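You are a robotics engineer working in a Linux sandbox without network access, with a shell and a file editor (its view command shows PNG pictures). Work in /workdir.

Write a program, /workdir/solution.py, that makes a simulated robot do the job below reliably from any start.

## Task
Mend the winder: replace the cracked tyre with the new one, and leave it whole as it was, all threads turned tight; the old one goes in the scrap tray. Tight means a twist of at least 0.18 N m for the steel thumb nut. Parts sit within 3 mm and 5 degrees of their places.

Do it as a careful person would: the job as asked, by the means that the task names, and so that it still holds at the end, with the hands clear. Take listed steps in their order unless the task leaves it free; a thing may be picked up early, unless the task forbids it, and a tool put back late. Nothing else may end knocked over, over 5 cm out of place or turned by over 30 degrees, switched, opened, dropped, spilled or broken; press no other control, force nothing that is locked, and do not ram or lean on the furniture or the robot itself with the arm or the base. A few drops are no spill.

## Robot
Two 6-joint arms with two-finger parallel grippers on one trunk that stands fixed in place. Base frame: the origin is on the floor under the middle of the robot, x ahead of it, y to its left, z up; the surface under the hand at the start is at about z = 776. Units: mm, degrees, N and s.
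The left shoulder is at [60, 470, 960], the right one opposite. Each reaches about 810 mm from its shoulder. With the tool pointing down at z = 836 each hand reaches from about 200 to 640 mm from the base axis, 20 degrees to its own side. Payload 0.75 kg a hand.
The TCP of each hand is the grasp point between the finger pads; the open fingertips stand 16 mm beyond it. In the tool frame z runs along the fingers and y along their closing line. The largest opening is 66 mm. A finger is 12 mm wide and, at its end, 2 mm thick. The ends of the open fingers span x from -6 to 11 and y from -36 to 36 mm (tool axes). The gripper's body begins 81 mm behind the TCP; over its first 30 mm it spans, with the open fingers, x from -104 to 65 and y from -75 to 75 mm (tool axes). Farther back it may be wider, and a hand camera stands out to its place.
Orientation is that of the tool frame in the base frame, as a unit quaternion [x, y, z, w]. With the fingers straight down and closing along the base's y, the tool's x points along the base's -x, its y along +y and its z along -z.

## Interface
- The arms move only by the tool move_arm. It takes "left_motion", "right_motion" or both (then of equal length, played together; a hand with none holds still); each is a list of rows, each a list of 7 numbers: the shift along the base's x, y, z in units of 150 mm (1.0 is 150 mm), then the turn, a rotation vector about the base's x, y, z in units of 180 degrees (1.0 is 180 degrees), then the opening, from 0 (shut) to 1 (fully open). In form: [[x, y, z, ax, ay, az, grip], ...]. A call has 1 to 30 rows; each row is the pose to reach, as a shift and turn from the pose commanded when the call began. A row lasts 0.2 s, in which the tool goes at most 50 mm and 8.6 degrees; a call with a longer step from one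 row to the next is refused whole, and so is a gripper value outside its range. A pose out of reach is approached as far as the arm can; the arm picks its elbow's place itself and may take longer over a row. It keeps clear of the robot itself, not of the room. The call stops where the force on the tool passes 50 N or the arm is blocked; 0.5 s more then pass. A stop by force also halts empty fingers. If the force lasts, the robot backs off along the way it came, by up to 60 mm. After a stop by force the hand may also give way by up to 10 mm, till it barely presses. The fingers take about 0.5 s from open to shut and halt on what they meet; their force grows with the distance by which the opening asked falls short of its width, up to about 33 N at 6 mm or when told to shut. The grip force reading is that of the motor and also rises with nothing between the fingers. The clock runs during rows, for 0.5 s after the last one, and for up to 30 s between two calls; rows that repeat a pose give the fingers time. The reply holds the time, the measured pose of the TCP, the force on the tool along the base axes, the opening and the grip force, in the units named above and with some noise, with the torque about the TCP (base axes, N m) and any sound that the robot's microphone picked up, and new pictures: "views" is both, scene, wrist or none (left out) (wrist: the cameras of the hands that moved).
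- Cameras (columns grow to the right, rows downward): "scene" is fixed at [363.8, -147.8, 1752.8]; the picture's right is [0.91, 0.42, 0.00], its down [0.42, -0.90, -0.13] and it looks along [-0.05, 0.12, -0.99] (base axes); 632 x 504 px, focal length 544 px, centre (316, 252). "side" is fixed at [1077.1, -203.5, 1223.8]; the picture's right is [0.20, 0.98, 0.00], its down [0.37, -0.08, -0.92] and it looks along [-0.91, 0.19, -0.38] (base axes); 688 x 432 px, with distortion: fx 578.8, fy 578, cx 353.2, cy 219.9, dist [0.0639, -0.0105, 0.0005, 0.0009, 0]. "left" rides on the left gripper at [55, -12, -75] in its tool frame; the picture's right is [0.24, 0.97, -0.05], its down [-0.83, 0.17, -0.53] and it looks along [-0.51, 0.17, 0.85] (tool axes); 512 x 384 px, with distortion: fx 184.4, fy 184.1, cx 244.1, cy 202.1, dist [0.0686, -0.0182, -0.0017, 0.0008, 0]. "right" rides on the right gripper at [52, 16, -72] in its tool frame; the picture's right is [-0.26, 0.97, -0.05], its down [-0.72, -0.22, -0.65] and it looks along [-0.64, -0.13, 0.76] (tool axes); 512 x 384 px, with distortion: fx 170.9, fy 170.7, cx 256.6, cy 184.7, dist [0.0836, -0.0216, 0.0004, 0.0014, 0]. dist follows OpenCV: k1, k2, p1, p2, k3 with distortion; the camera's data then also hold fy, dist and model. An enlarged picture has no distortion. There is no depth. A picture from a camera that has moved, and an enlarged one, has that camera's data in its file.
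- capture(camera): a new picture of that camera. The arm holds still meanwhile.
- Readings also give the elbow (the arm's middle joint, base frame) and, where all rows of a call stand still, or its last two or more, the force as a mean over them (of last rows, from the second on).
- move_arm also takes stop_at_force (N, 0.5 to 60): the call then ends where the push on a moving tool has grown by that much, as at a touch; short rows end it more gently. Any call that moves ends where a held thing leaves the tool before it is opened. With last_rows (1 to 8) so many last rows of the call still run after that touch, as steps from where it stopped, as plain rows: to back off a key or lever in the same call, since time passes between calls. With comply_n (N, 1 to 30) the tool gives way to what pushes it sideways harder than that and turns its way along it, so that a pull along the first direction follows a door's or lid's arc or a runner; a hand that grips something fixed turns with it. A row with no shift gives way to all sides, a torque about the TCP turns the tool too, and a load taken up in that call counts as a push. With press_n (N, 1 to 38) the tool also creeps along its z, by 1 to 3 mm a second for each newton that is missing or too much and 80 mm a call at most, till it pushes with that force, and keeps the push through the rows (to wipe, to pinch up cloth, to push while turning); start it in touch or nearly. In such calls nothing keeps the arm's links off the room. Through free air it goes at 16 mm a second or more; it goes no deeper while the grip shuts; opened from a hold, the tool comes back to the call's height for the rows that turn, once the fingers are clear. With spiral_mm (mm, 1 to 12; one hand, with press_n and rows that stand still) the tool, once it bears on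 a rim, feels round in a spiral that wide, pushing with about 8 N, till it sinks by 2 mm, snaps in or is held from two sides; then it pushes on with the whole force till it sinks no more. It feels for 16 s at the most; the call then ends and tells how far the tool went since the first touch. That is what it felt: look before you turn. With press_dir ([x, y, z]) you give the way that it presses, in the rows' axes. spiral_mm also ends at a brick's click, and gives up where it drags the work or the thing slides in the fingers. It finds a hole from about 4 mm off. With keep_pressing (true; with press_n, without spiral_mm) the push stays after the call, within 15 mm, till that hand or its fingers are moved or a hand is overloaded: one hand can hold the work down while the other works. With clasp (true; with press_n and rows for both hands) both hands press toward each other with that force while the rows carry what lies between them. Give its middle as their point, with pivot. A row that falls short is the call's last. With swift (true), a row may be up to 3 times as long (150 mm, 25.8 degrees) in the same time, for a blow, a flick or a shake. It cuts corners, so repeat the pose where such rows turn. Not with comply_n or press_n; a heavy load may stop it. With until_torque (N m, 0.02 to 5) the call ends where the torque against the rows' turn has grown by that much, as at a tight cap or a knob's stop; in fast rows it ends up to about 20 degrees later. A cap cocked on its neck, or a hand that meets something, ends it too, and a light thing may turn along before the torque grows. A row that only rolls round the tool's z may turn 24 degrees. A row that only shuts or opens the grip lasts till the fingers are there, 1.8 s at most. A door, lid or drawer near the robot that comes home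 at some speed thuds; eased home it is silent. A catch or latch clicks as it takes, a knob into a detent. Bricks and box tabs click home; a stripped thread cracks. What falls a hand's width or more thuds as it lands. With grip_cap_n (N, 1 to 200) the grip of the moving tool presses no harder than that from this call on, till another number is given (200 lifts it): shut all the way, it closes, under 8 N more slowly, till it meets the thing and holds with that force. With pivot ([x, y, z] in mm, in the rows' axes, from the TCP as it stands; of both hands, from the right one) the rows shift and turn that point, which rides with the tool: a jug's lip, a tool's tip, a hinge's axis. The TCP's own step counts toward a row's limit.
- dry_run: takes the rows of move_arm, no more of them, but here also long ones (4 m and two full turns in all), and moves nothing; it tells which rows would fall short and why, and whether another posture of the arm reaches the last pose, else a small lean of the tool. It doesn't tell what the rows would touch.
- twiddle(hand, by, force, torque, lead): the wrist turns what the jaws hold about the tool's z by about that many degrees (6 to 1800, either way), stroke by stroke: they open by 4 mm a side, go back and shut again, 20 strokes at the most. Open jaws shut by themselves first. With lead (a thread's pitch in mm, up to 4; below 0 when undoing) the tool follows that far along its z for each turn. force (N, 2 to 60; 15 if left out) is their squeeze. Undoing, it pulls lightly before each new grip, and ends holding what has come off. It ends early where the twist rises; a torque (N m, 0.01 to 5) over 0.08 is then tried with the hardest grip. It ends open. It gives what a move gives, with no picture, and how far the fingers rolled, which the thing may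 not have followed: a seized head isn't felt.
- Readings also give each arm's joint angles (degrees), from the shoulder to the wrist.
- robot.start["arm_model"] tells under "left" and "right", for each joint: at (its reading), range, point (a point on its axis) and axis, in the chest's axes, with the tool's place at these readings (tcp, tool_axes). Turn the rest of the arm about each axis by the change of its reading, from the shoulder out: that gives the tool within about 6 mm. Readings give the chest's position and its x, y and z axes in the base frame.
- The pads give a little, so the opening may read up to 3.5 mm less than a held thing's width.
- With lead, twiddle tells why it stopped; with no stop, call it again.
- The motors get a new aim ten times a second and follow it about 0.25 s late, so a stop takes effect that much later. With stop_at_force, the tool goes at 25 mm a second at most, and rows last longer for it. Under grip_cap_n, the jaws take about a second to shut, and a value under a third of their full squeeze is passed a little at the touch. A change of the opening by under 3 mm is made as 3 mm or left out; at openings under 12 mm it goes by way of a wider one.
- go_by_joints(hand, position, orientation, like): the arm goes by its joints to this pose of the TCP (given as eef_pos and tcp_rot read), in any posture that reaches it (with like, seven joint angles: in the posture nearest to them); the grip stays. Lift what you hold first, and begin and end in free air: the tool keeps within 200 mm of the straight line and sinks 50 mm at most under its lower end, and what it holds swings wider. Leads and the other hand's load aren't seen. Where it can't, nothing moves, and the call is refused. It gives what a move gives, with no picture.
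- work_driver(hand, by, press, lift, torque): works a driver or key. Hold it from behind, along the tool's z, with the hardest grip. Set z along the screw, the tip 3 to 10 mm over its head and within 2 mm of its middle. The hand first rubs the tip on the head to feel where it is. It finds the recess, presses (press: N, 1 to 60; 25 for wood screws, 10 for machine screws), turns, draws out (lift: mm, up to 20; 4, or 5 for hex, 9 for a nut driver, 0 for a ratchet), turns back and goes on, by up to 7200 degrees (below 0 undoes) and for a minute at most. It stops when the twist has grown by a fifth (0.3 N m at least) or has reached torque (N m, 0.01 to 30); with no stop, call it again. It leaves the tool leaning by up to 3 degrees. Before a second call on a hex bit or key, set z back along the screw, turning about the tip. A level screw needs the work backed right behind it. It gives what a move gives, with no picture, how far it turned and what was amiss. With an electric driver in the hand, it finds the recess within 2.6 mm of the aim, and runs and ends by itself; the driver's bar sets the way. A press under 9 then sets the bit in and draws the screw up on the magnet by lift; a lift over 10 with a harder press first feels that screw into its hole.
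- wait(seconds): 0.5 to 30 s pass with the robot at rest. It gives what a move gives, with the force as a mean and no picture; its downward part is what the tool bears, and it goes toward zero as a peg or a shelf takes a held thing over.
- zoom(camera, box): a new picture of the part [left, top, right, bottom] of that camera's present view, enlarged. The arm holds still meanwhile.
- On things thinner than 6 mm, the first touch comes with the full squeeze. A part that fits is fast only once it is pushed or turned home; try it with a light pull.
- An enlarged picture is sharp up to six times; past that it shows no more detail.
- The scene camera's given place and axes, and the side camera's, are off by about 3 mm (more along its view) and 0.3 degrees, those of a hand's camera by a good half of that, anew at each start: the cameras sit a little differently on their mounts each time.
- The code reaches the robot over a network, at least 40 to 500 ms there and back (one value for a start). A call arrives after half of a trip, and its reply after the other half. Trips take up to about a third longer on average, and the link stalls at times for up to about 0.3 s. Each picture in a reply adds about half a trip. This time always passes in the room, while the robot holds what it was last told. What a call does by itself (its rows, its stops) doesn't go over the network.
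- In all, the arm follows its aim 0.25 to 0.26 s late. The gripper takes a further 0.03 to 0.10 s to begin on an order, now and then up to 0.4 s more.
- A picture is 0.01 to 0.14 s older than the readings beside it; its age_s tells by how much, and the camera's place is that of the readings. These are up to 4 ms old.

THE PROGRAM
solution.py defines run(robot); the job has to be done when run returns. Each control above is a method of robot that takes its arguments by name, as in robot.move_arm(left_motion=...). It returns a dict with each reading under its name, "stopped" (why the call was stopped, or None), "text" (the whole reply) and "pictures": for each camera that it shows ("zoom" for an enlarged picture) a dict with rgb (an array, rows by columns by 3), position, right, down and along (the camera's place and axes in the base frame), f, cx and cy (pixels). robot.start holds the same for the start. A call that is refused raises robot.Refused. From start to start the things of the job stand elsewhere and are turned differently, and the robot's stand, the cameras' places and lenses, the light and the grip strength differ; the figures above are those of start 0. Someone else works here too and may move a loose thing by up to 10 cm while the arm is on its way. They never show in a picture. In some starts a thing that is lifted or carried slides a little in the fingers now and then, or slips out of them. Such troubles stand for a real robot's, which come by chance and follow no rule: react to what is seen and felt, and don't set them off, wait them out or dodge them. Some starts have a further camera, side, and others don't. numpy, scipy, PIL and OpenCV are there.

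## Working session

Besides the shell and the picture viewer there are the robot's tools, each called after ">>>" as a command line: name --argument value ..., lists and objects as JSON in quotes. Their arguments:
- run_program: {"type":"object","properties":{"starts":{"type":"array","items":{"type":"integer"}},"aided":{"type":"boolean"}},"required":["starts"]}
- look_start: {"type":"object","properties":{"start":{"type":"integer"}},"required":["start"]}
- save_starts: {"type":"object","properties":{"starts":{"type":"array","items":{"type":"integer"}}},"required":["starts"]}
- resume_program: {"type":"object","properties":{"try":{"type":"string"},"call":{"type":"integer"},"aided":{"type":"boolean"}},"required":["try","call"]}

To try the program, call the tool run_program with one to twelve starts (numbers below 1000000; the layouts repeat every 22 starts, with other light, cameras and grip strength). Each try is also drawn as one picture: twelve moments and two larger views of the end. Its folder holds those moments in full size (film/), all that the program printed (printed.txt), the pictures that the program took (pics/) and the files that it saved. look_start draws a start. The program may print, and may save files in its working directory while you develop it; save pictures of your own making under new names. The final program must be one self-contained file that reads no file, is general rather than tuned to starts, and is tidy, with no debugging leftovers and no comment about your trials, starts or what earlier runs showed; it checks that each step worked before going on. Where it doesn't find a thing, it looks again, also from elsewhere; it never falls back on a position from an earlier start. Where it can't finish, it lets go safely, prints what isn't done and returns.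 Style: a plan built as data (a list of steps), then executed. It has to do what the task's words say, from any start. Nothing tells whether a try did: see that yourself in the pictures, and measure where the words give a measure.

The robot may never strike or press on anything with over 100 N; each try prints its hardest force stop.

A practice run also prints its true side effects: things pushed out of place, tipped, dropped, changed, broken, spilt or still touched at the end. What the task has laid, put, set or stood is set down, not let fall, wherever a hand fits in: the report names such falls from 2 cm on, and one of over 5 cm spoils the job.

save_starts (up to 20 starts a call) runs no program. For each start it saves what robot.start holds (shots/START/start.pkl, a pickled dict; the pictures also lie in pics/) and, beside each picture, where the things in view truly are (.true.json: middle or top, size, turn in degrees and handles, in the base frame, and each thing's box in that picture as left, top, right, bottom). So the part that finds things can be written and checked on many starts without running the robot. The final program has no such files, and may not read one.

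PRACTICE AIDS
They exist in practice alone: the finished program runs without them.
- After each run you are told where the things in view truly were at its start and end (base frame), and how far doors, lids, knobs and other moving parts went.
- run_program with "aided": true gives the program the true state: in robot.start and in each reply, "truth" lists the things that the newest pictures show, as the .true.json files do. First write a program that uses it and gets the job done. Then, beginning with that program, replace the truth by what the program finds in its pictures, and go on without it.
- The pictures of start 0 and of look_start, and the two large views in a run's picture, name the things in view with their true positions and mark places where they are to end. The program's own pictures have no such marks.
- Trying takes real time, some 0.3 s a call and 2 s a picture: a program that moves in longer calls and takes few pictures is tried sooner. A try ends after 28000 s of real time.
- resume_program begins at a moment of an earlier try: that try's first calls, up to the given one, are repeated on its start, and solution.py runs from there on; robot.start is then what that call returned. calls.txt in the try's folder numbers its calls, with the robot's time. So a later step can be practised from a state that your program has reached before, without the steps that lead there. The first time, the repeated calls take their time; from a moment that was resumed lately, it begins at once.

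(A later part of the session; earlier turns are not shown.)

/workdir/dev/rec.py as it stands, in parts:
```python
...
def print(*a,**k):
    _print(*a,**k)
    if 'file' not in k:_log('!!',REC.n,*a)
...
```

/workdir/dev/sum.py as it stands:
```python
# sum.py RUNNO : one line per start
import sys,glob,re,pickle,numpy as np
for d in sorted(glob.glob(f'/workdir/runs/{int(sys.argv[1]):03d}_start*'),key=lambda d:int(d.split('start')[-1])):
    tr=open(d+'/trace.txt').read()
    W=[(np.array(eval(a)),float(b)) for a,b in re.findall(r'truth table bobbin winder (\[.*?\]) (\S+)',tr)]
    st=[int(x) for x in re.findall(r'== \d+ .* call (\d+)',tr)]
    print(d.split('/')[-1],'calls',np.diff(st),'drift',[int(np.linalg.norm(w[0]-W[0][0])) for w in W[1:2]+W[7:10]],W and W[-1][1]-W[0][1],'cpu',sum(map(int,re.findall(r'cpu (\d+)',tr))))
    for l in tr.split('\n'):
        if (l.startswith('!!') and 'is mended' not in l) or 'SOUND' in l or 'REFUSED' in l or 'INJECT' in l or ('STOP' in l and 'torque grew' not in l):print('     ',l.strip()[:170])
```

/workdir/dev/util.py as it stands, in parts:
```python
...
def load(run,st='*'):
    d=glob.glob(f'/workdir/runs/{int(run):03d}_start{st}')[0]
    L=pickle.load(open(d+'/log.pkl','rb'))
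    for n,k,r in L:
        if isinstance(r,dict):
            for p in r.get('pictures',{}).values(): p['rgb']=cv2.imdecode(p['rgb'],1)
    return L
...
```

>>> run_program --starts '[19,4,3,10,11,14,17,20]' --aided true

```text
start 19: the program ran to its end; ended at 1197 s after 794 calls; force stops 0; side effects: none; picture: runs/026_start19/film.png
truly, at the start (base frame, mm): table bobbin winder middle [408.0, -20.0, 805.0], turned -68.0 degrees; new tyre middle [397.0, -257.0, 785.0], turned -8.0 degrees; brass clamp disc middle [412.0, -31.0, 827.0], turned -68.0 degrees; steel thumb nut middle [412.0, -31.0, 838.0], turned -68.0 degrees; cracked tyre middle [412.0, -31.0, 817.0], turned -68.0 degrees; scrap top [396.0, 204.0, 775.0], turned 101.0 degrees; spare tyre board middle [411.0, -205.0, 775.0], turned 87.0 degrees; scrap tray middle [396.0, 204.0, 782.0], turned 101.0 degrees
truly, at the end (base frame, mm): table bobbin winder middle [407.0, -28.0, 805.0], turned -68.0 degrees; new tyre middle [411.0, -39.0, 817.0], turned -36.0 degrees; brass clamp disc middle [412.0, -39.0, 826.0], turned 2.0 degrees; steel thumb nut middle [411.0, -39.0, 838.0], turned -119.0 degrees; cracked tyre middle [397.0, 203.0, 781.0], turned -48.0 degrees; scrap top [396.0, 204.0, 775.0], turned 101.0 degrees; tailors chalk middle [604.0, -598.0, 775.0], turned -74.0 degrees; scrap tray middle [396.0, 204.0, 782.0], turned 101.0 degrees; spare tyre board middle [411.0, -205.0, 775.0], turned 87.0 degrees; steel ruler middle [623.0, -412.0, 772.0], turned 130.0 degrees; dotted tie cloth middle [664.0, 402.0, 784.0], its own corners [[510.0, 511.0, 784.0], [525.0, 289.0, 784.0], [804.0, 303.0, 784.0], [790.0, 525.0, 787.0]], 100% lying open
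truly, parts that move: iron heat dial turns from 0 (shut) to 270 (open) degrees: 0 at the start, 0 to 0 on the way, 0 at the end
lay the thumb nut aside: the thumb nut slipped out of the fingers
lay the thumb nut aside: the thumb nut slipped out of the fingers
lay the clamp disc aside: the clamp disc slipped out of the fingers
lay the clamp disc aside: the clamp disc slipped out of the fingers
fit the new tyre: the new tyre slipped out of the fingers
fit the new tyre: the new tyre slipped out of the fingers
screw the thumb nut on: the thumb nut is not where it was
The thumb nut holds 0.36 N m.
The winder is mended.

start 4: the program ran to its end; ended at 999 s after 695 calls; force stops 0; side effects: none; picture: runs/026_start4/film.png
truly, at the start (base frame, mm): table bobbin winder middle [410.0, -122.0, 811.0], turned -99.0 degrees; new tyre middle [396.0, 79.0, 790.0], turned 133.0 degrees; brass clamp disc middle [408.0, -134.0, 832.0], turned -99.0 degrees; steel thumb nut middle [408.0, -134.0, 843.0], turned -99.0 degrees; cracked tyre middle [408.0, -134.0, 822.0], turned -99.0 degrees; scrap top [387.0, -368.0, 781.0], turned -63.0 degrees; scrap tray middle [387.0, -368.0, 787.0], turned -63.0 degrees; spare tyre board middle [386.0, 115.0, 781.0], turned -94.0 degrees; steel ruler middle [617.0, -520.0, 777.0], turned 128.0 degrees; steel washer middle [724.0, -347.0, 779.0], turned 51.0 degrees; steel washer middle [702.0, -181.0, 779.0], turned 121.0 degrees; pen cap middle [753.0, -509.0, 783.0], turned -59.0 degrees
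truly, at the end (base frame, mm): table bobbin winder middle [400.0, -136.0, 811.0], turned -100.0 degrees; new tyre middle [398.0, -147.0, 822.0], turned -134.0 degrees; brass clamp disc middle [398.0, -147.0, 832.0], turned -160.0 degrees; steel thumb nut middle [398.0, -147.0, 843.0], turned 29.0 degrees; cracked tyre middle [382.0, -372.0, 786.0], turned -161.0 degrees; scrap top [387.0, -368.0, 781.0], turned -63.0 degrees; paper ball middle [299.0, 595.0, 789.0], turned -38.0 degrees; scrap tray middle [387.0, -368.0, 787.0], turned -63.0 degrees; steel ruler middle [617.0, -520.0, 777.0], turned 128.0 degrees; tailors chalk middle [634.0, -713.0, 780.0], turned -89.0 degrees; iron middle [686.0, 559.0, 863.0], turned -3.0 degrees; silicone iron rest middle [686.0, 559.0, 780.0], turned -93.0 degrees
truly, parts that move: iron heat dial turns from 0 (shut) to 270 (open) degrees: 0 at the start, 0 to 0 on the way, 0 at the end
lay the thumb nut aside: the thumb nut slipped out of the fingers
lay the thumb nut aside: the thumb nut slipped out of the fingers
lay the thumb nut aside: the thumb nut is not where it was
lay the clamp disc aside: the clamp disc slipped out of the fingers
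put the cracked tyre in the scrap tray: the cracked tyre slipped out of the fingers
fit the new tyre: the new tyre slipped out of the fingers
fit the new tyre: the new tyre slipped out of the fingers
The thumb nut holds 0.39 N m.
The winder is mended.

start 3: the program ran to its end; ended at 1365 s after 876 calls; force stops 0; side effects: bw nut is still touched; picture: runs/026_start3/film.png
truly, at the start (base frame, mm): table bobbin winder middle [433.0, 37.0, 804.0], turned -68.0 degrees; new tyre middle [376.0, 261.0, 784.0], turned 53.0 degrees; brass clamp disc middle [437.0, 26.0, 826.0], turned -68.0 degrees; steel thumb nut middle [437.0, 26.0, 837.0], turned -68.0 degrees; cracked tyre middle [437.0, 26.0, 816.0], turned -68.0 degrees; scrap top [354.0, -227.0, 774.0], turned -90.0 degrees; scrap tray middle [354.0, -227.0, 781.0], turned -90.0 degrees; spare tyre board middle [399.0, 244.0, 774.0], turned -108.0 degrees; steel washer middle [670.0, -61.0, 773.0], turned 121.0 degrees
truly, at the end (base frame, mm): table bobbin winder middle [434.0, 57.0, 804.0], turned -71.0 degrees; new tyre middle [376.0, 261.0, 784.0], turned 53.0 degrees; brass clamp disc middle [438.0, 45.0, 826.0], turned -71.0 degrees; steel thumb nut middle [324.0, 8.0, 793.0], turned 39.0 degrees; cracked tyre middle [438.0, 45.0, 816.0], turned -71.0 degrees; scrap top [354.0, -227.0, 774.0], turned -90.0 degrees; spare tyre board middle [399.0, 244.0, 774.0], turned -108.0 degrees; scrap tray middle [354.0, -227.0, 781.0], turned -90.0 degrees; paper ball middle [264.0, 713.0, 783.0], turned -37.0 degrees; steel washer middle [670.0, -61.0, 773.0], turned 121.0 degrees; iron heat dial middle [648.0, 693.0, 853.0], turned to 0.0 degrees (shut 0.0, open 270.0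); dotted tie cloth middle [653.0, 411.0, 784.0], its own corners [[503.0, 525.0, 784.0], [510.0, 303.0, 783.0], [790.0, 308.0, 784.0], [783.0, 530.0, 787.0]], 100% lying open; iron middle [634.0, 691.0, 849.0], turned 6.0 degrees; silicone iron rest middle [634.0, 691.0, 774.0], turned -84.0 degrees; pressing mat middle [674.0, 414.0, 777.0], turned -88.0 degrees
truly, parts that move: iron heat dial turns from 0 (shut) to 270 (open) degrees: 0 at the start, 0 to 0 on the way, 0 at the end
lay the thumb nut aside: the thumb nut slipped out of the fingers
lay the thumb nut aside: the thumb nut is not where it was
lay the thumb nut aside: the thumb nut is not where it was
lay the thumb nut aside: the thumb nut is not where it was
lay the thumb nut aside: the thumb nut slipped out of the fingers
lay the thumb nut aside: the thumb nut is not where it was
lay the thumb nut aside: the fingers missed the thumb nut
lay the thumb nut aside: the right arm doesn't get there
lay the thumb nut aside: the right arm doesn't get there
lay the thumb nut aside: the right arm doesn't get there
take the hands clear: the right arm doesn't get there
take the hands clear: the right arm doesn't get there
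take the hands clear: the right arm doesn't get there
take the hands clear: the right arm doesn't get there
take the hands clear: the right arm doesn't get there
take the hands clear: the right arm doesn't get there
take the hands clear: the right arm doesn't get there
take the hands clear: the right arm doesn't get there
take the hands clear: the right arm doesn't get there
take the hands clear: the right arm doesn't get there
Not done: lay the thumb nut aside; lay the clamp disc aside; put the cracked tyre in the scrap tray; fit the new tyre; put the clamp disc back; screw the thumb nut on; keep the winder in its place; tighten the thumb nut; look the work over

start 10: the program ran to its end; ended at 1209 s after 738 calls; force stops 0; side effects: none; picture: runs/026_start10/film.png
truly, at the start (base frame, mm): table bobbin winder middle [349.0, 26.0, 810.0], turned -90.0 degrees; new tyre middle [458.0, -172.0, 792.0], turned 70.0 degrees; brass clamp disc middle [349.0, 15.0, 830.0], turned -90.0 degrees; steel thumb nut middle [349.0, 15.0, 841.0], turned -90.0 degrees; cracked tyre middle [349.0, 15.0, 821.0], turned -90.0 degrees; scrap top [389.0, 234.0, 783.0], turned 72.0 degrees; scrap tray middle [389.0, 234.0, 790.0], turned 72.0 degrees; spare tyre board middle [430.0, -194.0, 783.0], turned -93.0 degrees; steel ruler middle [627.0, -361.0, 779.0], turned 129.0 degrees; steel washer middle [703.0, -20.0, 781.0], turned 122.0 degrees
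truly, at the end (base frame, mm): table bobbin winder middle [348.0, 28.0, 810.0], turned -92.0 degrees; new tyre middle [348.0, 17.0, 821.0], turned 64.0 degrees; brass clamp disc middle [348.0, 16.0, 830.0], turned -63.0 degrees; steel thumb nut middle [348.0, 17.0, 841.0], turned -75.0 degrees; cracked tyre middle [392.0, 232.0, 788.0], turned 166.0 degrees; scrap top [391.0, 233.0, 783.0], turned 72.0 degrees; scrap tray middle [391.0, 233.0, 790.0], turned 72.0 degrees; spare tyre board middle [430.0, -194.0, 783.0], turned -93.0 degrees; tailors chalk middle [654.0, -535.0, 782.0], turned -89.0 degrees; steel ruler middle [627.0, -361.0, 779.0], turned 129.0 degrees
truly, parts that move: iron heat dial turns from 0 (shut) to 270 (open) degrees: 0 at the start, 0 to 0 on the way, 0 at the end
lay the thumb nut aside: the thumb nut slipped out of the fingers
lay the thumb nut aside: the thumb nut slipped out of the fingers
lay the clamp disc aside: the clamp disc slipped out of the fingers
put the cracked tyre in the scrap tray: the cracked tyre slipped out of the fingers
fit the new tyre: the new tyre slipped out of the fingers
The thumb nut holds 0.36 N m.
The winder is mended.

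start 11: the program ran to its end; ended at 1007 s after 736 calls; force stops 0; side effects: none; picture: runs/026_start11/film.png
truly, at the start (base frame, mm): table bobbin winder middle [405.0, -138.0, 823.0], turned -99.0 degrees; new tyre middle [461.0, 95.0, 802.0], turned -138.0 degrees; brass clamp disc middle [403.0, -150.0, 844.0], turned -99.0 degrees; steel thumb nut middle [403.0, -150.0, 856.0], turned -99.0 degrees; cracked tyre middle [403.0, -150.0, 834.0], turned -99.0 degrees; scrap top [403.0, -350.0, 793.0], turned -79.0 degrees; spare tyre board middle [493.0, 65.0, 793.0], turned -80.0 degrees; scrap tray middle [403.0, -350.0, 800.0], turned -79.0 degrees; steel ruler middle [602.0, -525.0, 790.0], turned 126.0 degrees
truly, at the end (base frame, mm): table bobbin winder middle [398.0, -143.0, 823.0], turned -101.0 degrees; new tyre middle [396.0, -155.0, 834.0], turned 49.0 degrees; brass clamp disc middle [396.0, -154.0, 844.0], turned -41.0 degrees; steel thumb nut middle [395.0, -154.0, 855.0], turned 134.0 degrees; cracked tyre middle [402.0, -351.0, 799.0], turned -60.0 degrees; scrap top [404.0, -350.0, 793.0], turned -79.0 degrees; scrap tray middle [404.0, -350.0, 800.0], turned -79.0 degrees; steel ruler middle [602.0, -525.0, 790.0], turned 126.0 degrees; tailors chalk middle [533.0, -745.0, 793.0], turned -45.0 degrees
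lay the thumb nut aside: the thumb nut slipped out of the fingers
lay the thumb nut aside: the thumb nut slipped out of the fingers
lay the clamp disc aside: the clamp disc slipped out of the fingers
put the cracked tyre in the scrap tray: the cracked tyre slipped out of the fingers
fit the new tyre: the new tyre is not where it was
fit the new tyre: the new tyre slipped out of the fingers
fit the new tyre: the new tyre slipped out of the fingers
The thumb nut holds 0.38 N m.
The winder is mended.

start 14: the program ran to its end; ended at 1160 s after 732 calls; force stops 0; side effects: none; picture: runs/026_start14/film.png
truly, at the start (base frame, mm): table bobbin winder middle [476.0, -51.0, 811.0], turned -88.0 degrees; new tyre middle [382.0, 61.0, 792.0], turned -47.0 degrees; brass clamp disc middle [477.0, -62.0, 831.0], turned -88.0 degrees; steel thumb nut middle [477.0, -62.0, 841.0], turned -88.0 degrees; cracked tyre middle [477.0, -62.0, 821.0], turned -88.0 degrees; scrap top [394.0, -299.0, 783.0], turned -67.0 degrees; spare tyre board middle [377.0, 104.0, 783.0], turned -63.0 degrees; scrap tray middle [394.0, -299.0, 790.0], turned -67.0 degrees; steel washer middle [691.0, -139.0, 781.0], turned 121.0 degrees; steel ruler middle [606.0, -478.0, 780.0], turned 128.0 degrees; steel washer middle [713.0, -305.0, 781.0], turned 51.0 degrees
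truly, at the end (base frame, mm): table bobbin winder middle [475.0, -51.0, 811.0], turned -86.0 degrees; new tyre middle [477.0, -62.0, 821.0], turned -61.0 degrees; brass clamp disc middle [477.0, -63.0, 830.0], turned -25.0 degrees; steel thumb nut middle [476.0, -62.0, 841.0], turned 154.0 degrees; cracked tyre middle [396.0, -303.0, 788.0], turned -127.0 degrees; scrap top [398.0, -302.0, 783.0], turned -67.0 degrees; paper ball middle [286.0, 636.0, 791.0], turned -38.0 degrees; scrap tray middle [398.0, -302.0, 790.0], turned -67.0 degrees; steel ruler middle [606.0, -478.0, 780.0], turned 128.0 degrees; tailors chalk middle [594.0, -677.0, 783.0], turned -83.0 degrees; iron middle [671.0, 626.0, 857.0], turned 18.0 degrees; silicone iron rest middle [670.0, 626.0, 782.0], turned -72.0 degrees
truly, parts that move: iron heat dial turns from 0 (shut) to 270 (open) degrees: 0 at the start, 0 to 0 on the way, 0 at the end
lay the thumb nut aside: the thumb nut slipped out of the fingers
lay the thumb nut aside: the thumb nut slipped out of the fingers
lay the thumb nut aside: the thumb nut slipped out of the fingers
lay the clamp disc aside: the clamp disc slipped out of the fingers
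put the cracked tyre in the scrap tray: the cracked tyre slipped out of the fingers
The thumb nut holds 0.41 N m.
The winder is mended.

start 17: the program ran to its end; ended at 1163 s after 773 calls; force stops 0; side effects: none; picture: runs/026_start17/film.png
truly, at the start (base frame, mm): table bobbin winder middle [416.0, -3.0, 805.0], turned -84.0 degrees; new tyre middle [546.0, -243.0, 786.0], turned 105.0 degrees; brass clamp disc middle [418.0, -14.0, 825.0], turned -84.0 degrees; steel thumb nut middle [418.0, -14.0, 836.0], turned -84.0 degrees; cracked tyre middle [418.0, -14.0, 816.0], turned -84.0 degrees; scrap top [461.0, 234.0, 777.0], turned -71.0 degrees; scrap tray middle [461.0, 234.0, 785.0], turned -71.0 degrees; spare tyre board middle [545.0, -242.0, 777.0], turned -68.0 degrees
truly, at the end (base frame, mm): table bobbin winder middle [410.0, -22.0, 805.0], turned -85.0 degrees; new tyre middle [411.0, -33.0, 816.0], turned 151.0 degrees; brass clamp disc middle [411.0, -33.0, 825.0], turned 89.0 degrees; steel thumb nut middle [411.0, -33.0, 836.0], turned 1.0 degrees; cracked tyre middle [462.0, 234.0, 782.0], turned 19.0 degrees; scrap top [462.0, 234.0, 777.0], turned -70.0 degrees; scrap tray middle [462.0, 234.0, 785.0], turned -70.0 degrees; spare tyre board middle [551.0, -237.0, 777.0], turned -68.0 degrees
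truly, parts that move: iron heat dial turns from 0 (shut) to 270 (open) degrees: 0 at the start, 0 to 0 on the way, 0 at the end
lay the thumb nut aside: the thumb nut slipped out of the fingers
lay the thumb nut aside: the thumb nut slipped out of the fingers
lay the thumb nut aside: the fingers missed the thumb nut
lay the clamp disc aside: the winder is not where it was
lay the clamp disc aside: the clamp disc is fast on the spindle
lay the clamp disc aside: the clamp disc slipped out of the fingers
put the cracked tyre in the scrap tray: the cracked tyre slipped out of the fingers
fit the new tyre: the new tyre slipped out of the fingers
fit the new tyre: the new tyre slipped out of the fingers
The thumb nut holds 0.41 N m.
The winder is mended.

start 20: the program ran to its end; ended at 2571 s after 676 calls; force stops 0; side effects: bw nut on the floor; picture: runs/026_start20/film.png
truly, at the start (base frame, mm): table bobbin winder middle [453.0, -70.0, 819.0], turned -85.0 degrees; new tyre middle [532.0, 179.0, 799.0], turned -99.0 degrees; brass clamp disc middle [454.0, -81.0, 840.0], turned -85.0 degrees; steel thumb nut middle [454.0, -81.0, 851.0], turned -85.0 degrees; cracked tyre middle [454.0, -81.0, 830.0], turned -85.0 degrees; scrap top [501.0, -266.0, 790.0], turned -88.0 degrees; scrap tray middle [501.0, -266.0, 797.0], turned -88.0 degrees; spare tyre board middle [510.0, 140.0, 790.0], turned -72.0 degrees
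truly, at the end (base frame, mm): table bobbin winder middle [449.0, -73.0, 819.0], turned -88.0 degrees; new tyre middle [532.0, 179.0, 799.0], turned -99.0 degrees; brass clamp disc middle [450.0, -85.0, 840.0], turned -87.0 degrees; steel thumb nut middle [188.0, -1622.0, 13.0], turned -173.0 degrees; cracked tyre middle [450.0, -85.0, 830.0], turned -87.0 degrees; scrap top [501.0, -266.0, 790.0], turned -88.0 degrees; paper ball middle [360.0, 616.0, 797.0], turned -36.0 degrees; scrap tray middle [501.0, -266.0, 797.0], turned -88.0 degrees
lay the thumb nut aside: the thumb nut slipped out of the fingers
lay the thumb nut aside: the thumb nut slipped out of the fingers
lay the thumb nut aside: the thumb nut is not to be seen
lay the thumb nut aside: the thumb nut is not to be seen
lay the thumb nut aside: the thumb nut is not to be seen
lay the thumb nut aside: the thumb nut is not to be seen
lay the thumb nut aside: the thumb nut is not to be seen
lay the thumb nut aside: the thumb nut is not to be seen
lay the thumb nut aside: the thumb nut is not to be seen
lay the thumb nut aside: the thumb nut is not to be seen
Not done: lay the thumb nut aside; lay the clamp disc aside; put the cracked tyre in the scrap tray; fit the new tyre; put the clamp disc back; screw the thumb nut on; keep the winder in its place; tighten the thumb nut; look the work over
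```

```bash
cd /workdir && python3 dev/sum.py 26 | cut -c1-200 | head -120; grep -n -m1 -B45 -A25 "doesn't get there" runs/026_start3/trace.txt | cut -c1-200
```

```text
026_start3 calls [ 12 145 295] drift [13] -3.0 cpu 480
      INJECT 159 thumb nut [('TRUE', [369.0, 21.0, 784.0], 90)] [ -5.1 -61.5  15.2]
      !! 160 lay the thumb nut aside: the thumb nut slipped out of the fingers
      !! 186 lay the thumb nut aside: the thumb nut is not where it was
      !! 203 lay the thumb nut aside: the thumb nut is not where it was
      !! 220 lay the thumb nut aside: the thumb nut is not where it was
      INJECT 253 thumb nut [('TRUE', [374.0, 7.0, 783.0], 90)] [  8.8 -61.8  14.2]
      !! 254 lay the thumb nut aside: the thumb nut slipped out of the fingers
      !! 277 lay the thumb nut aside: the thumb nut is not where it was
      !! 315 lay the thumb nut aside: the fingers missed the thumb nut
      !! 367 lay the thumb nut aside: the right arm doesn't get there
      !! 420 lay the thumb nut aside: the right arm doesn't get there
      !! 452 lay the thumb nut aside: the right arm doesn't get there
      !! 506 take the hands clear: the right arm doesn't get there
      !! 536 take the hands clear: the right arm doesn't get there
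      !! 590 take the hands clear: the right arm doesn't get there
      !! 621 take the hands clear: the right arm doesn't get there
      !! 676 take the hands clear: the right arm doesn't get there
      !! 707 take the hands clear: the right arm doesn't get there
      !! 761 take the hands clear: the right arm doesn't get there
      !! 791 take the hands clear: the right arm doesn't get there
      !! 845 take the hands clear: the right arm doesn't get there
      !! 876 take the hands clear: the right arm doesn't get there
      !! 876 Not done: lay the thumb nut aside; lay the clamp disc aside; put the cracked tyre in the scrap tray; fit the new tyre; put the clamp disc back; screw the thumb nut
026_start4 calls [ 13 131  97  69  64  97  50 117   0  49   8] drift [12, 16, 16, 17] -1.0 cpu 258
      INJECT 146 thumb nut [('TRUE', [401.0, -144.0, 849.0], 0)] [-1.3 -1.  70.8]
      !! 147 lay the thumb nut aside: the thumb nut slipped out of the fingers
      SOUND heard: thud
      INJECT 182 thumb nut [('TRUE', [481.0, -180.0, 784.0], 0)] [18.9 84.3  5.8]
      !! 183 lay the thumb nut aside: the thumb nut slipped out of the fingers
      !! 205 lay the thumb nut aside: the thumb nut is not where it was
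      INJECT 273 clamp disc [('TRUE', [333.0, -243.0, 781.0], 0)] [108.1 -49.4   2.8]
      !! 274 lay the clamp disc aside: the clamp disc slipped out of the fingers
      SOUND heard: thud
      INJECT 337 cracked tyre [('TRUE', [393.0, -262.0, 782.0], 0)] [115.8  12.7   3.8]
      !! 338 put the cracked tyre in the scrap tray: the cracked tyre slipped out of the fingers
      INJECT 392 new tyre [('TRUE', [400.0, 39.0, 787.0], 12)] [-181.6  -34.1    8.8]
      !! 393 fit the new tyre: the new tyre slipped out of the fingers
      INJECT 416 new tyre [('TRUE', [399.0, -105.0, 811.0], 30)] [-39.8  -9.4  32.8]
      !! 417 fit the new tyre: the new tyre slipped out of the fingers
      !! 687 The thumb nut holds 0.39 N m.
026_start10 calls [ 12 121  75  71  70  78  49 181  13  59   9] drift [15, 26, 2, 2] -2.0 cpu 224
      INJECT 136 thumb nut [('TRUE', [440.0, 96.0, 785.0], 180)] [-73.4  97.1   8.6]
      !! 137 lay the thumb nut aside: the thumb nut slipped out of the fingers
      INJECT 162 thumb nut [('TRUE', [381.0, 154.0, 785.0], 180)] [-129.9   36.6    8.6]
      !! 163 lay the thumb nut aside: the thumb nut slipped out of the fingers
      INJECT 243 clamp disc [('TRUE', [327.0, 74.0, 800.0], 0)] [-47.9 -12.5  23.6]
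      !! 244 lay the clamp disc aside: the clamp disc slipped out of the fingers
      INJECT 307 cracked tyre [('TRUE', [349.0, 58.0, 814.0], 44)] [-31.7   8.5  37.6]
      !! 308 put the cracked tyre in the scrap tray: the cracked tyre slipped out of the fingers
      INJECT 374 new tyre [('TRUE', [400.0, -73.0, 784.0], 0)] [105.2  64.8   7.6]
      !! 375 fit the new tyre: the new tyre slipped out of the fingers
      !! 729 The thumb nut holds 0.36 N m.
026_start11 calls [ 13 131  72  86  74 111  56 151   0  34   8] drift [8, 8, 8, 8] -2.0 cpu 245
      INJECT 147 thumb nut [('TRUE', [397.0, -156.0, 881.0], 0)] [ 1.6  0.7 92.1]
      !! 148 lay the thumb nut aside: the thumb nut slipped out of the fingers
      INJECT 175 thumb nut [('TRUE', [449.0, -214.0, 797.0], 180)] [50.8 61.2  8.1]
      !! 176 lay the thumb nut aside: the thumb nut slipped out of the fingers
      INJECT 248 clamp disc [('TRUE', [396.0, -156.0, 844.0], 0)] [ 0.8 -0.1 55.1]
      !! 249 lay the clamp disc aside: the clamp disc slipped out of the fingers
      INJECT 336 cracked tyre [('TRUE', [402.0, -353.0, 799.0], 0)] [195.1  36.9  10.1]
      !! 337 put the cracked tyre in the scrap tray: the cracked tyre slipped out of the fingers
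      !! 385 fit the new tyre: the new tyre is not where it was
      INJECT 406 new tyre [('TRUE', [467.0, 25.0, 802.0], 0)] [-188.5   41.7   13.1]
      !! 407 fit the new tyre: the new tyre slipped out of the fingers
      INJECT 429 new tyre [('TRUE', [451.0, 4.0, 800.0], 13)] [-165.2   29.2   11.1]
      !! 430 fit the new tyre: the new tyre slipped out of the fingers
      !! 728 The thumb nut holds 0.38 N m.
026_start14 calls [ 13 160  89  73  80  61  47 118  11  71   9] drift [18, 27, 2, 1] 2.0 cpu 186
      INJECT 176 thumb nut [('TRUE', [394.0, -78.0, 786.0], 0)] [ -3.4 -70.3   6.8]
      !! 177 lay the thumb nut aside: the thumb nut slipped out of the fingers
      INJECT 202 thumb nut [('TRUE', [386.0, -82.0, 786.0], 0)] [  0.8 -78.3   6.8]
      !! 203 lay the thumb nut aside: the thumb nut slipped out of the fingers
      STOP stopped in row 10 (right hand): the held thing left the tool; the commanded pose is now the measured one
      !! 227 lay the thumb nut aside: the thumb nut slipped out of the fingers
      INJECT 297 clamp disc [('TRUE', [443.0, -205.0, 783.0], 180)] [122.  -19.8   3.8]
      !! 298 lay the clamp disc aside: the clamp disc slipped out of the fingers
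      INJECT 368 cracked tyre [('TRUE', [397.0, -299.0, 788.0], 0)] [218.2 -62.1   8.8]
      !! 369 put the cracked tyre in the scrap tray: the cracked tyre slipped out of the fingers
      !! 723 The thumb nut holds 0.41 N m.
026_start17 calls [ 12 144 113 117  76 103  54 123   0  22   9] drift [15, 19, 19, 19] -1.0 cpu 244
      INJECT 159 thumb nut [('TRUE', [410.0, -28.0, 842.0], 0)] [-7.  -1.4 65. ]
      !! 160 lay the thumb nut aside: the thumb nut slipped out of the fingers
      INJECT 195 thumb nut [('TRUE', [425.0, -60.0, 816.0], 43)] [26.1 11.4 39. ]
      !! 196 lay the thumb nut aside: the thumb nut slipped out of the fingers
      !! 232 lay the thumb nut aside: the fingers missed the thumb nut
      !! 287 lay the clamp disc aside: the winder is not where it was
      !! 290 lay the clamp disc aside: the clamp disc is fast on the spindle
      INJECT 332 clamp disc [('TRUE', [412.0, -28.0, 825.0], 0)] [-5.6 -1.1 48. ]
      !! 333 lay the clamp disc aside: the clamp disc slipped out of the fingers
      INJECT 426 cracked tyre [('TRUE', [418.0, 12.0, 795.0], 0)] [-44.5  15.8  18. ]
      !! 427 put the cracked tyre in the scrap tray: the cracked tyre slipped out of the fingers
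      INJECT 482 new tyre [('TRUE', [545.0, -245.0, 786.0], 0)] [227.2 107.    9. ]
      !! 483 fit the new tyre: the new tyre slipped out of the fingers
      INJECT 507 new tyre [('TRUE', [546.0, -245.0, 786.0], 0)] [227.4 108.    9. ]
      !! 508 fit the new tyre: the new tyre slipped out of the fingers
      !! 764 The thumb nut holds 0.41 N m.
026_start19 calls [ 13 161  63 109  50 136  51 140   0  62   9] drift [7, 7, 7, 8] 0.0 cpu 222
      INJECT 176 thumb nut [('TRUE', [330.0, -108.0, 778.0], 0)] [  37.3 -102.3    5.9]
      !! 177 lay the thumb nut aside: the thumb nut slipped out of the fingers
      INJECT 201 thumb nut [('TRUE', [329.0, -107.0, 778.0], 0)] [  36.  -102.8    5.9]
      !! 202 lay the thumb nut aside: the thumb nut slipped out of the fingers
      INJECT 270 clamp disc [('TRUE', [411.0, -38.0, 827.0], 0)] [ 2.1  0.8 54.9]
      !! 271 lay the clamp disc aside: the clamp disc slipped out of the fingers
      STOP stopped in row 5 (right hand): the held thing left the tool; the commanded pose is now the measured one
      !! 311 lay the clamp disc aside: the clamp disc slipped out of the fingers
      INJECT 422 new tyre [('TRUE', [411.0, -37.0, 817.0], 0)] [ 0.1 -0.7 44.9]
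      !! 423 fit the new tyre: the new tyre slipped out of the fingers
      INJECT 466 new tyre [('TRUE', [413.0, -38.0, 817.0], 0)] [ 1.3  0.2 44.9]
      !! 467 fit the new tyre: the new tyre slipped out of the fingers
      !! 592 screw the thumb nut on: the thumb nut is not where it was
      !! 785 The thumb nut holds 0.36 N m.
026_start20 calls [ 13 138 524] drift [5] -3.0 cpu 2032
      INJECT 153 thumb nut [('TRUE', [409.0, -128.0, 816.0], 90)] [ 38.6 -40.8  29.9]
      !! 154 lay the thumb nut aside: the thumb nut slipped out of the fingers
      SOUND heard: thud, thud
      INJECT 224 thumb nut [('TRUE', [207.0, -1435.0, 19.0], 90)] [1353.3 -184.4 -767.1]
      !! 225 lay the thumb nut aside: the thumb nut slipped out of the fingers
      !! 283 lay the thumb nut aside: the thumb nut is not to be seen
      !! 339 lay the thumb nut aside: the thumb nut is not to be seen
349- 289    fit#106 recognise 0.20 0.08 n137 moved [ 2.8 -7.  -0.8] [4.9 4.2 0. ]
350- 289 recognise thumb nut None [('TRUE', [374.0, 7.0, 783.0], 90)]
351- 290    fit#107 recognise 0.21 0.07 n145 moved [8.2 2.4 0.3] [ 1.8  8.8 -0. ]
352- 290 recognise thumb nut None [('TRUE', [374.0, 7.0, 783.0], 90)]
353- 291    fit#108 recognise 0.21 0.09 n142 moved [-20.3   6.4  -4.7] [ 1.4  8.  -0.1]
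354- 291 recognise thumb nut None [('TRUE', [374.0, 7.0, 783.0], 90)]
355- 292 best_grasp right (-40, 24) thumb nut [-52.9 -19.9  16.4] tilt [  8.8 -56.6] 90 [('TRUE', [374.0, 7.0, 783.0], 90)]
356- 294 travel miss [ 1.1  2.7  1.6  0.3 -0.2  0.2] r [-52.9 -32.5 102.4] tilt [-1.4 21.3] j6 -60 F[ -9.8 -12.2  -0.6] tw 0.02 w 38.9 sp 87
357- 295    fit#109 recognise 0.68 0.50 n150 moved [1.3 0.3 5.1] [-0.4 -0.1 -1.3]
358- 295 recognise thumb nut (array([378.5,   4.6, 785.6]), '90', '0.68 0.51') [('TRUE', [374.0, 7.0, 783.0], 90)]
359- 297 best_grasp right (128, 8) thumb nut [-50.7 -25.   16.7] tilt [  7.6 -56.8] 90 [('TRUE', [374.0, 7.0, 783.0], 90)]
360- 298 travel miss [-0.3  1.   1.9  0.2 -0.1  0. ] r [-49.8 -33.2 102.1] tilt [0.2 9.4] j6 -48 F[-11.4 -15.4  -1.7] tw -0.04 w 38.9 sp 54
361- 299 travel miss [-1.3  0.2 -0.2  0.2 -0.1  0.2] r [-48.8 -32.4  58. ] tilt [0.2 9.4] j6 -49 F[2.  1.5 4.5] tw -0.01 w 38.9 sp 60
362- 300    fit#110 recognise 0.70 0.48 n149 moved [-2.5 -3.6 -1.8] [0.1 0.  0.6]
363- 300 recognise thumb nut (array([374.2,   5.9, 783.5]), '90', '0.70 0.48') [('TRUE', [374.0, 7.0, 783.0], 90)]
364- 301 settle 1 calls miss [0.  0.8 1.5 0.1 0.1 0. ] r [-54.  -31.1  48.2] tilt [-1.6  7.1] j6 -49 F[-11.8 -15.9   1.3] tw -0.02 w 38.9 sp 53
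365- 302    fit#111 recognise 0.72 0.52 n149 moved [-0.2 -0.8 -0.5] [0.  0.  0.1]
366- 302 recognise thumb nut (array([373.5,   6.3, 782.8]), '90', '0.72 0.52') [('TRUE', [374.0, 7.0, 783.0], 90)]
367- 303 travel miss [-1.8 -0.6 -8.4 -0.3  0.4  0.1] r [-52.8 -29.2  36.9] tilt [-1.6  7.1] j6 -49 F[ -7.6 -11.2  10. ] tw -0.12 w 38.9 sp 52
368- 313 settle 10 calls miss [-3.3 -2.1 -9.7 -1.   1.   0.1] r [-51.3 -27.7  36.2] tilt [-1.1  7.8] j6 -49 F[-13.3 -23.4  29. ] tw -0.16 w 38.2 sp 53
369- 314 set_grip r [-52.9 -25.   36.2] tilt [-1.2  8.1] j6 -50 F[-11.2 -18.4  27.3] tw 0.02 w 20.9 sp 52 33.4
370- 315 set_grip r [-60.6 -24.4  24.5] tilt [-2.5  7.2] j6 -50 F[-10.1 -11.1  21.5] tw 0.06 w 38.5 sp 52 0.0
371-!! 315 lay the thumb nut aside: the fingers missed the thumb nut
372- 316 best_grasp right (-40, 36) thumb nut [-55.8 -23.3  14. ] tilt [  8.3 -56.7] 90 [('TRUE', [373.0, 9.0, 783.0], 90)]
373- 317 travel miss [ 1.  -0.2 -1.4  0.  -0.2 -0.3] r [-61.6 -24.2 105.4] tilt [-2.7  7.2] j6 -48 F[ 0.1  1.4 -7.4] tw -0.00 w 39.6 sp 41
374- 318 travel miss [-0.5 -0.  -1.2  0.2  0.3 -0.4] r [-53.5 -36.  105.2] tilt [-4.5 32.8] j6 -80 F[12.  12.2 -3.8] tw -0.02 w 39.6 sp 115
375- 319    fit#112 recognise 0.74 0.52 n147 moved [7.3 9.8 3.6] [-0.3 -0.  -0.9]
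376- 319 recognise thumb nut (array([385.6,   4.4, 788. ]), '90', '0.73 0.54') [('TRUE', [373.0, 9.0, 783.0], 90)]
377- 321 best_grasp right (56, 12) thumb nut [-43.6 -25.2  19.1] tilt [  7.4 -56.8] 90 [('TRUE', [373.0, 9.0, 783.0], 90)]
378- 322 travel miss [ 0.1  0.8  1.9  0.4 -0.1 -0. ] r [-42.7 -33.7 102.1] tilt [-1.6 11.5] j6 -50 F[-12.4 -15.8  -1. ] tw -0.03 w 39.6 sp 53
379- 323 travel miss [-0.9  0.2  0.3  0.4 -0.2  0.2] r [-41.7 -33.1  60. ] tilt [-1.6 11.5] j6 -52 F[2.2 1.9 4.7] tw 0.01 w 39.6 sp 59
380- 324    fit#113 recognise 0.72 0.53 n149 moved [-10.4  -4.4  -4.8] [0.4 0.1 1.8]
381- 324 recognise thumb nut (array([374.2,   8. , 783.6]), '90', '0.73 0.53') [('TRUE', [373.0, 9.0, 783.0], 90)]
382- 325 settle 1 calls miss [-0.8  0.4 -1.   0.4 -0.1  0.1] r [-53.1 -29.6  51. ] tilt [-2.  11.4] j6 -53 F[7.2 9.2 0.3] tw -0.03 w 39.6 sp 62
383- 326    fit#114 recognise 0.71 0.48 n147 moved [ 0.5  0.3 -0.3] [ 0.  0. -0.]
384- 326 recognise thumb nut (array([374.7,   8.3, 783.9]), '90', '0.71 0.48') [('TRUE', [373.0, 9.0, 783.0], 90)]
385- 327 travel miss [ 0.9 -1.6 -3.3 -0.2 -0.  -0.1] r [-54.3 -27.3  33. ] tilt [-2.  11.9] j6 -54 F[ 4.1  5.6 12.5] tw -0.01 w 38.9 sp 65
386- 337 settle 10 calls miss [ 0.1 -1.8 -4.4 -0.7  0.6  0. ] r [-53.5 -27.1  32.1] tilt [-1.4 12.5] j6 -54 F[ 3.9  8.6 10.1] tw -0.00 w 38.9 sp 67
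387- 338 set_grip r [-51.7 -28.4  31.6] tilt [-1.3 12.4] j6 -54 F[-2.   1.3  5.7] tw -0.03 w 24.1 sp 67 32.7
388- 339 travel miss [ 0.1  1.2  0.4  0.2  0.2 -0.1] r [-51.8 -29.6 103.6] tilt [-1.1 12.2] j6 -51 F[-0.1 -0.7 -7.9] tw -0.03 w 24.1 sp 58
389- 340 travel miss [ 1.4 -0.3  3.  -0.1 -0.5  0.1] r [-118.6  -25.8  101. ] tilt [ 27.1 -22. ] j6 -66 F[ -5.5 -22.8  -1. ] tw -0.05 w 24.1 sp 26
390- 342 travel miss [ 0.5 -0.5 -0.   0.1 -0.3 -0.1] r [-117.7  -25.6   49.3] tilt [ 27.3 -22.1] j6 -63 F[-0.4  3.5  3.4] tw -0.04 w 24.1 sp 31
391- 343    fit#115 inspect_load 0.70 0.44 n123 moved [-0.1 -2.1  1.7] [-0.1 -0.2 -0.1]
392- 343 inspect_load in hand [-2.  -0.2 17.4] [55.9 -0.1] [-110.6  -31.3   34.4] tilt [ 28.6 -22.7]
393- 344 travel miss [-1.1  1.2  1.2  0.2 -0.3  0.2] r [-118.4  -28.2   27.7] tilt [ 27.2 -22.3] j6 -61 F[-0.9 -3.2  3.3] tw -0.02 w 24.1 sp 33
394:!! 367 lay the thumb nut aside: the right arm doesn't get there
395- 368 travel miss [ -4.   13.6 -48.    1.1  -0.8   0.7] r [-115.1  -42.1  152. ] tilt [ 26.2 -23.6] j6 -70 F[-0.2  1.1 -6.4] tw -0.03 w 24.1 sp 26
396- 369 travel miss [ -5.2  17.2 -43.4   1.7  -0.6   1.3] r [-114.3  -44.2  147.4] tilt [ 26.5 -24. ] j6 -69 F[2.3 7.2 2.3] tw 0.03 w 24.1 sp 27
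397- 371 travel miss [ -5.   17.4 -46.3   1.6  -0.6   1. ] r [-114.5  -44.4   94.2] tilt [ 26.6 -23.8] j6 -65 F[ -2.9 -10.5   1.4] tw -0.02 w 24.1 sp 38
398- 372    fit#116 inspect_load 0.70 0.48 n123 moved [-0.1 -0.  -0. ] [-0. -0. -0.]
399- 372 inspect_load in hand [-2.  -0.2 17.5] [55.9 -0.1] [-107.5  -50.6   79.3] tilt [ 28.4 -22.1]
400- 373 travel miss [ -4.1  18.  -45.9   1.8  -0.5   1.2] r [-115.4  -45.    74.8] tilt [ 26.6 -24. ] j6 -63 F[ -5.  -17.6   0.9] tw 0.00 w 24.1 sp 40
401-!! 420 lay the thumb nut aside: the right arm doesn't get there
402- 421 travel miss [  -6.1    4.9 -124.4   -1.7    0.4    0.5] r [-114.5  -33.5  228.4] tilt [ 27.6 -21. ] j6 -77 F[ -6.  -21.9  -5.6] tw -0.03 w 24.1 sp 4
403- 422 travel miss [  -5.8    7.8 -138.6   -2.     0.6    1.1] r [-113.7  -34.8  242.6] tilt [ 27.6 -21. ] j6 -81 F[-3.1 -9.5 -1.2] tw -0.02 w 24.1 sp 0
404- 426 travel miss [ 1.7 -0.   1.3 -0.2 -0.3  0.3] r [-121.2  -27.    46.6] tilt [ 27.1 -22.1] j6 -62 F[0.6 3.6 3. ] tw -0.02 w 24.1 sp 33
405- 427    fit#117 inspect_load 0.69 0.48 n123 moved [0.2 0.  0.1] [0.  0.1 0. ]
406- 427 inspect_load in hand [-1.9 -0.1 17.3] [55.9 -0.1] [-114.2  -32.7   31.8] tilt [ 28.5 -23.1]
407- 428 travel miss [ 1.6 -0.1  0.8 -0.2 -0.3  0.2] r [-121.1  -27.    28. ] tilt [ 27.2 -22. ] j6 -61 F[-0.1  1.7  3.7] tw -0.00 w 24.1 sp 34
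408-!! 452 lay the thumb nut aside: the right arm doesn't get there
409-   cpu 463
410-   truth table bobbin winder [434.0, 57.0, 804.0] -71.0 0
411-   truth steel thumb nut [323.0, 6.0, 792.0] 39.0 40
412-== 11 take the hands clear call 452
413- 453 travel miss [ -0.6  -5.  -49.3  -0.5  -0.1  -0.2] r [-119.6  -23.8  153.3] tilt [ 27.1 -22.1] j6 -71 F[-0.1 -0.8 -6.2] tw -0.07 w 24.1 sp 15
414- 454 travel miss [ -0.4  -0.9 -39.    0.8  -0.3   0.4] r [-119.1  -26.2  143. ] tilt [ 27.2 -22.9] j6 -70 F[ 3.6 12.4  2.1] tw -0.03 w 24.1 sp 17
415- 456 travel miss [ -0.1  -0.8 -44.4   0.1  -0.3   0. ] r [-119.4  -26.3   92.2] tilt [ 27.3 -22.1] j6 -65 F[2.  6.5 3.3] tw -0.04 w 24.1 sp 28
416- 457    fit#118 inspect_load 0.71 0.49 n123 moved [-0.2 -0.  -0.1] [-0.1 -0.1 -0. ]
417- 457 inspect_load in hand [-2.  -0.2 17.5] [55.9 -0.1] [-112.3  -32.    77.2] tilt [ 28.5 -22.8]
418- 458 travel miss [ -0.8  -1.2 -47.8  -0.4   0.    0.2] r [-118.7  -25.8   76.8] tilt [ 27.5 -21.8] j6 -64 F[1.1 2.9 3.4] tw 0.02 w 24.1 sp 30
419-!! 506 take the hands clear: the right arm doesn't get there
```

```bash
cd /workdir && python3 - <<'E'
import pickle,numpy as np
np.set_printoptions(precision=2,suppress=True,linewidth=200)
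L=pickle.load(open('runs/026_start3/log.pkl','rb'))
for i in list(range(344,352))+[366,367,368]:
    n,k,r=L[i]
    m=k.get('right_motion');print(i,n,None if m is None else np.array(m[-1])*[150,150,150,180,180,180,66],r.get('right_eef_pos'),r.get('right_joint angles'),r.get('right_elbow'));print('   ',[l for l in r['text'].split('\n') if not l.startswith(('left_','right_','clock','chest'))])
E
```

```text
344 move_arm [ -2.24  -0.76 -20.47  -0.09   0.08   0.01   0.  ] [309.6, 9.9, 800.8] [73.4, 59.1, 0.0, 49.5, -30.8, 86.0, -61.3] [142.1, -193.8, 1062.9]
    ["right joints allow a turn about the tool's z of: [230.0, 0.0]"]
345 move_arm [-0.62  0.73 -2.2   0.03  0.    0.03  0.  ] [308.8, 9.2, 797.6] [73.4, 59.4, 0.0, 49.5, -30.8, 85.9, -61.2] [141.9, -193.0, 1061.0]
    ["right joints allow a turn about the tool's z of: [230.0, 0.0]"]
346 move_arm [-0.15  1.15 -2.19  0.08 -0.01  0.05  0.  ] [308.9, 9.6, 796.7] [73.4, 59.5, 0.0, 49.5, -30.8, 85.8, -61.1] [141.9, -193.0, 1061.0]
    ["right joints allow a turn about the tool's z of: [230.0, 0.0]"]
347 move_arm [-0.21  0.91 -2.19  0.06 -0.01  0.04  0.  ] [308.9, 9.6, 796.1] [73.4, 59.6, 0.0, 49.5, -30.8, 85.8, -61.1] [141.9, -193.0, 1061.0]
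    ["right joints allow a turn about the tool's z of: [230.0, 0.0]"]
348 move_arm [-0.21  0.9  -2.2   0.06 -0.01  0.04  0.  ] [308.9, 9.6, 796.1] [73.4, 59.6, 0.0, 49.5, -30.8, 85.8, -61.1] [141.9, -193.0, 1061.0]
    ["right joints allow a turn about the tool's z of: [230.0, 0.0]"]
349 move_arm [-0.22  0.89 -2.2   0.06 -0.01  0.04  0.  ] [308.9, 9.6, 796.1] [73.4, 59.6, 0.0, 49.5, -30.8, 85.8, -61.1] [141.9, -193.0, 1061.0]
    ["right joints allow a turn about the tool's z of: [230.0, 0.0]"]
350 move_arm [-0.22  0.88 -2.21  0.06 -0.01  0.04  0.  ] [308.9, 9.6, 796.1] [73.4, 59.6, 0.0, 49.5, -30.8, 85.8, -61.1] [141.9, -193.0, 1061.0]
    ["right joints allow a turn about the tool's z of: [230.0, 0.0]"]
351 move_arm [-0.23  0.86 -2.21  0.06 -0.01  0.04  0.  ] [308.9, 9.6, 796.1] [73.4, 59.6, 0.0, 49.5, -30.8, 85.8, -61.1] [141.9, -193.0, 1061.0]
    ["right joints allow a turn about the tool's z of: [230.0, 0.0]"]
366 move_arm [-0.3   0.68 -2.26  0.06 -0.01  0.04  0.  ] [308.9, 9.6, 796.1] [73.4, 59.6, 0.0, 49.5, -30.8, 85.8, -61.1] [141.9, -193.0, 1061.0]
    ["right joints allow a turn about the tool's z of: [230.0, 0.0]"]
367 move_arm [-0.31  0.67 -2.26  0.06 -0.01  0.04  0.  ] [308.9, 9.6, 796.1] [73.4, 59.6, 0.0, 49.5, -30.8, 85.8, -61.1] [141.9, -193.0, 1061.0]
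    ["right joints allow a turn about the tool's z of: [230.0, 0.0]"]
368 move_arm [  7.13 -16.76 153.84   0.99  -0.07  -0.84   0.  ] [312.9, -4.0, 925.1] [72.5, 49.1, 0.0, 44.6, -30.8, 99.7, -70.0] [140.0, -215.9, 1111.1]
    ["right joints allow a turn about the tool's z of: [240.0, -100.0]"]
```

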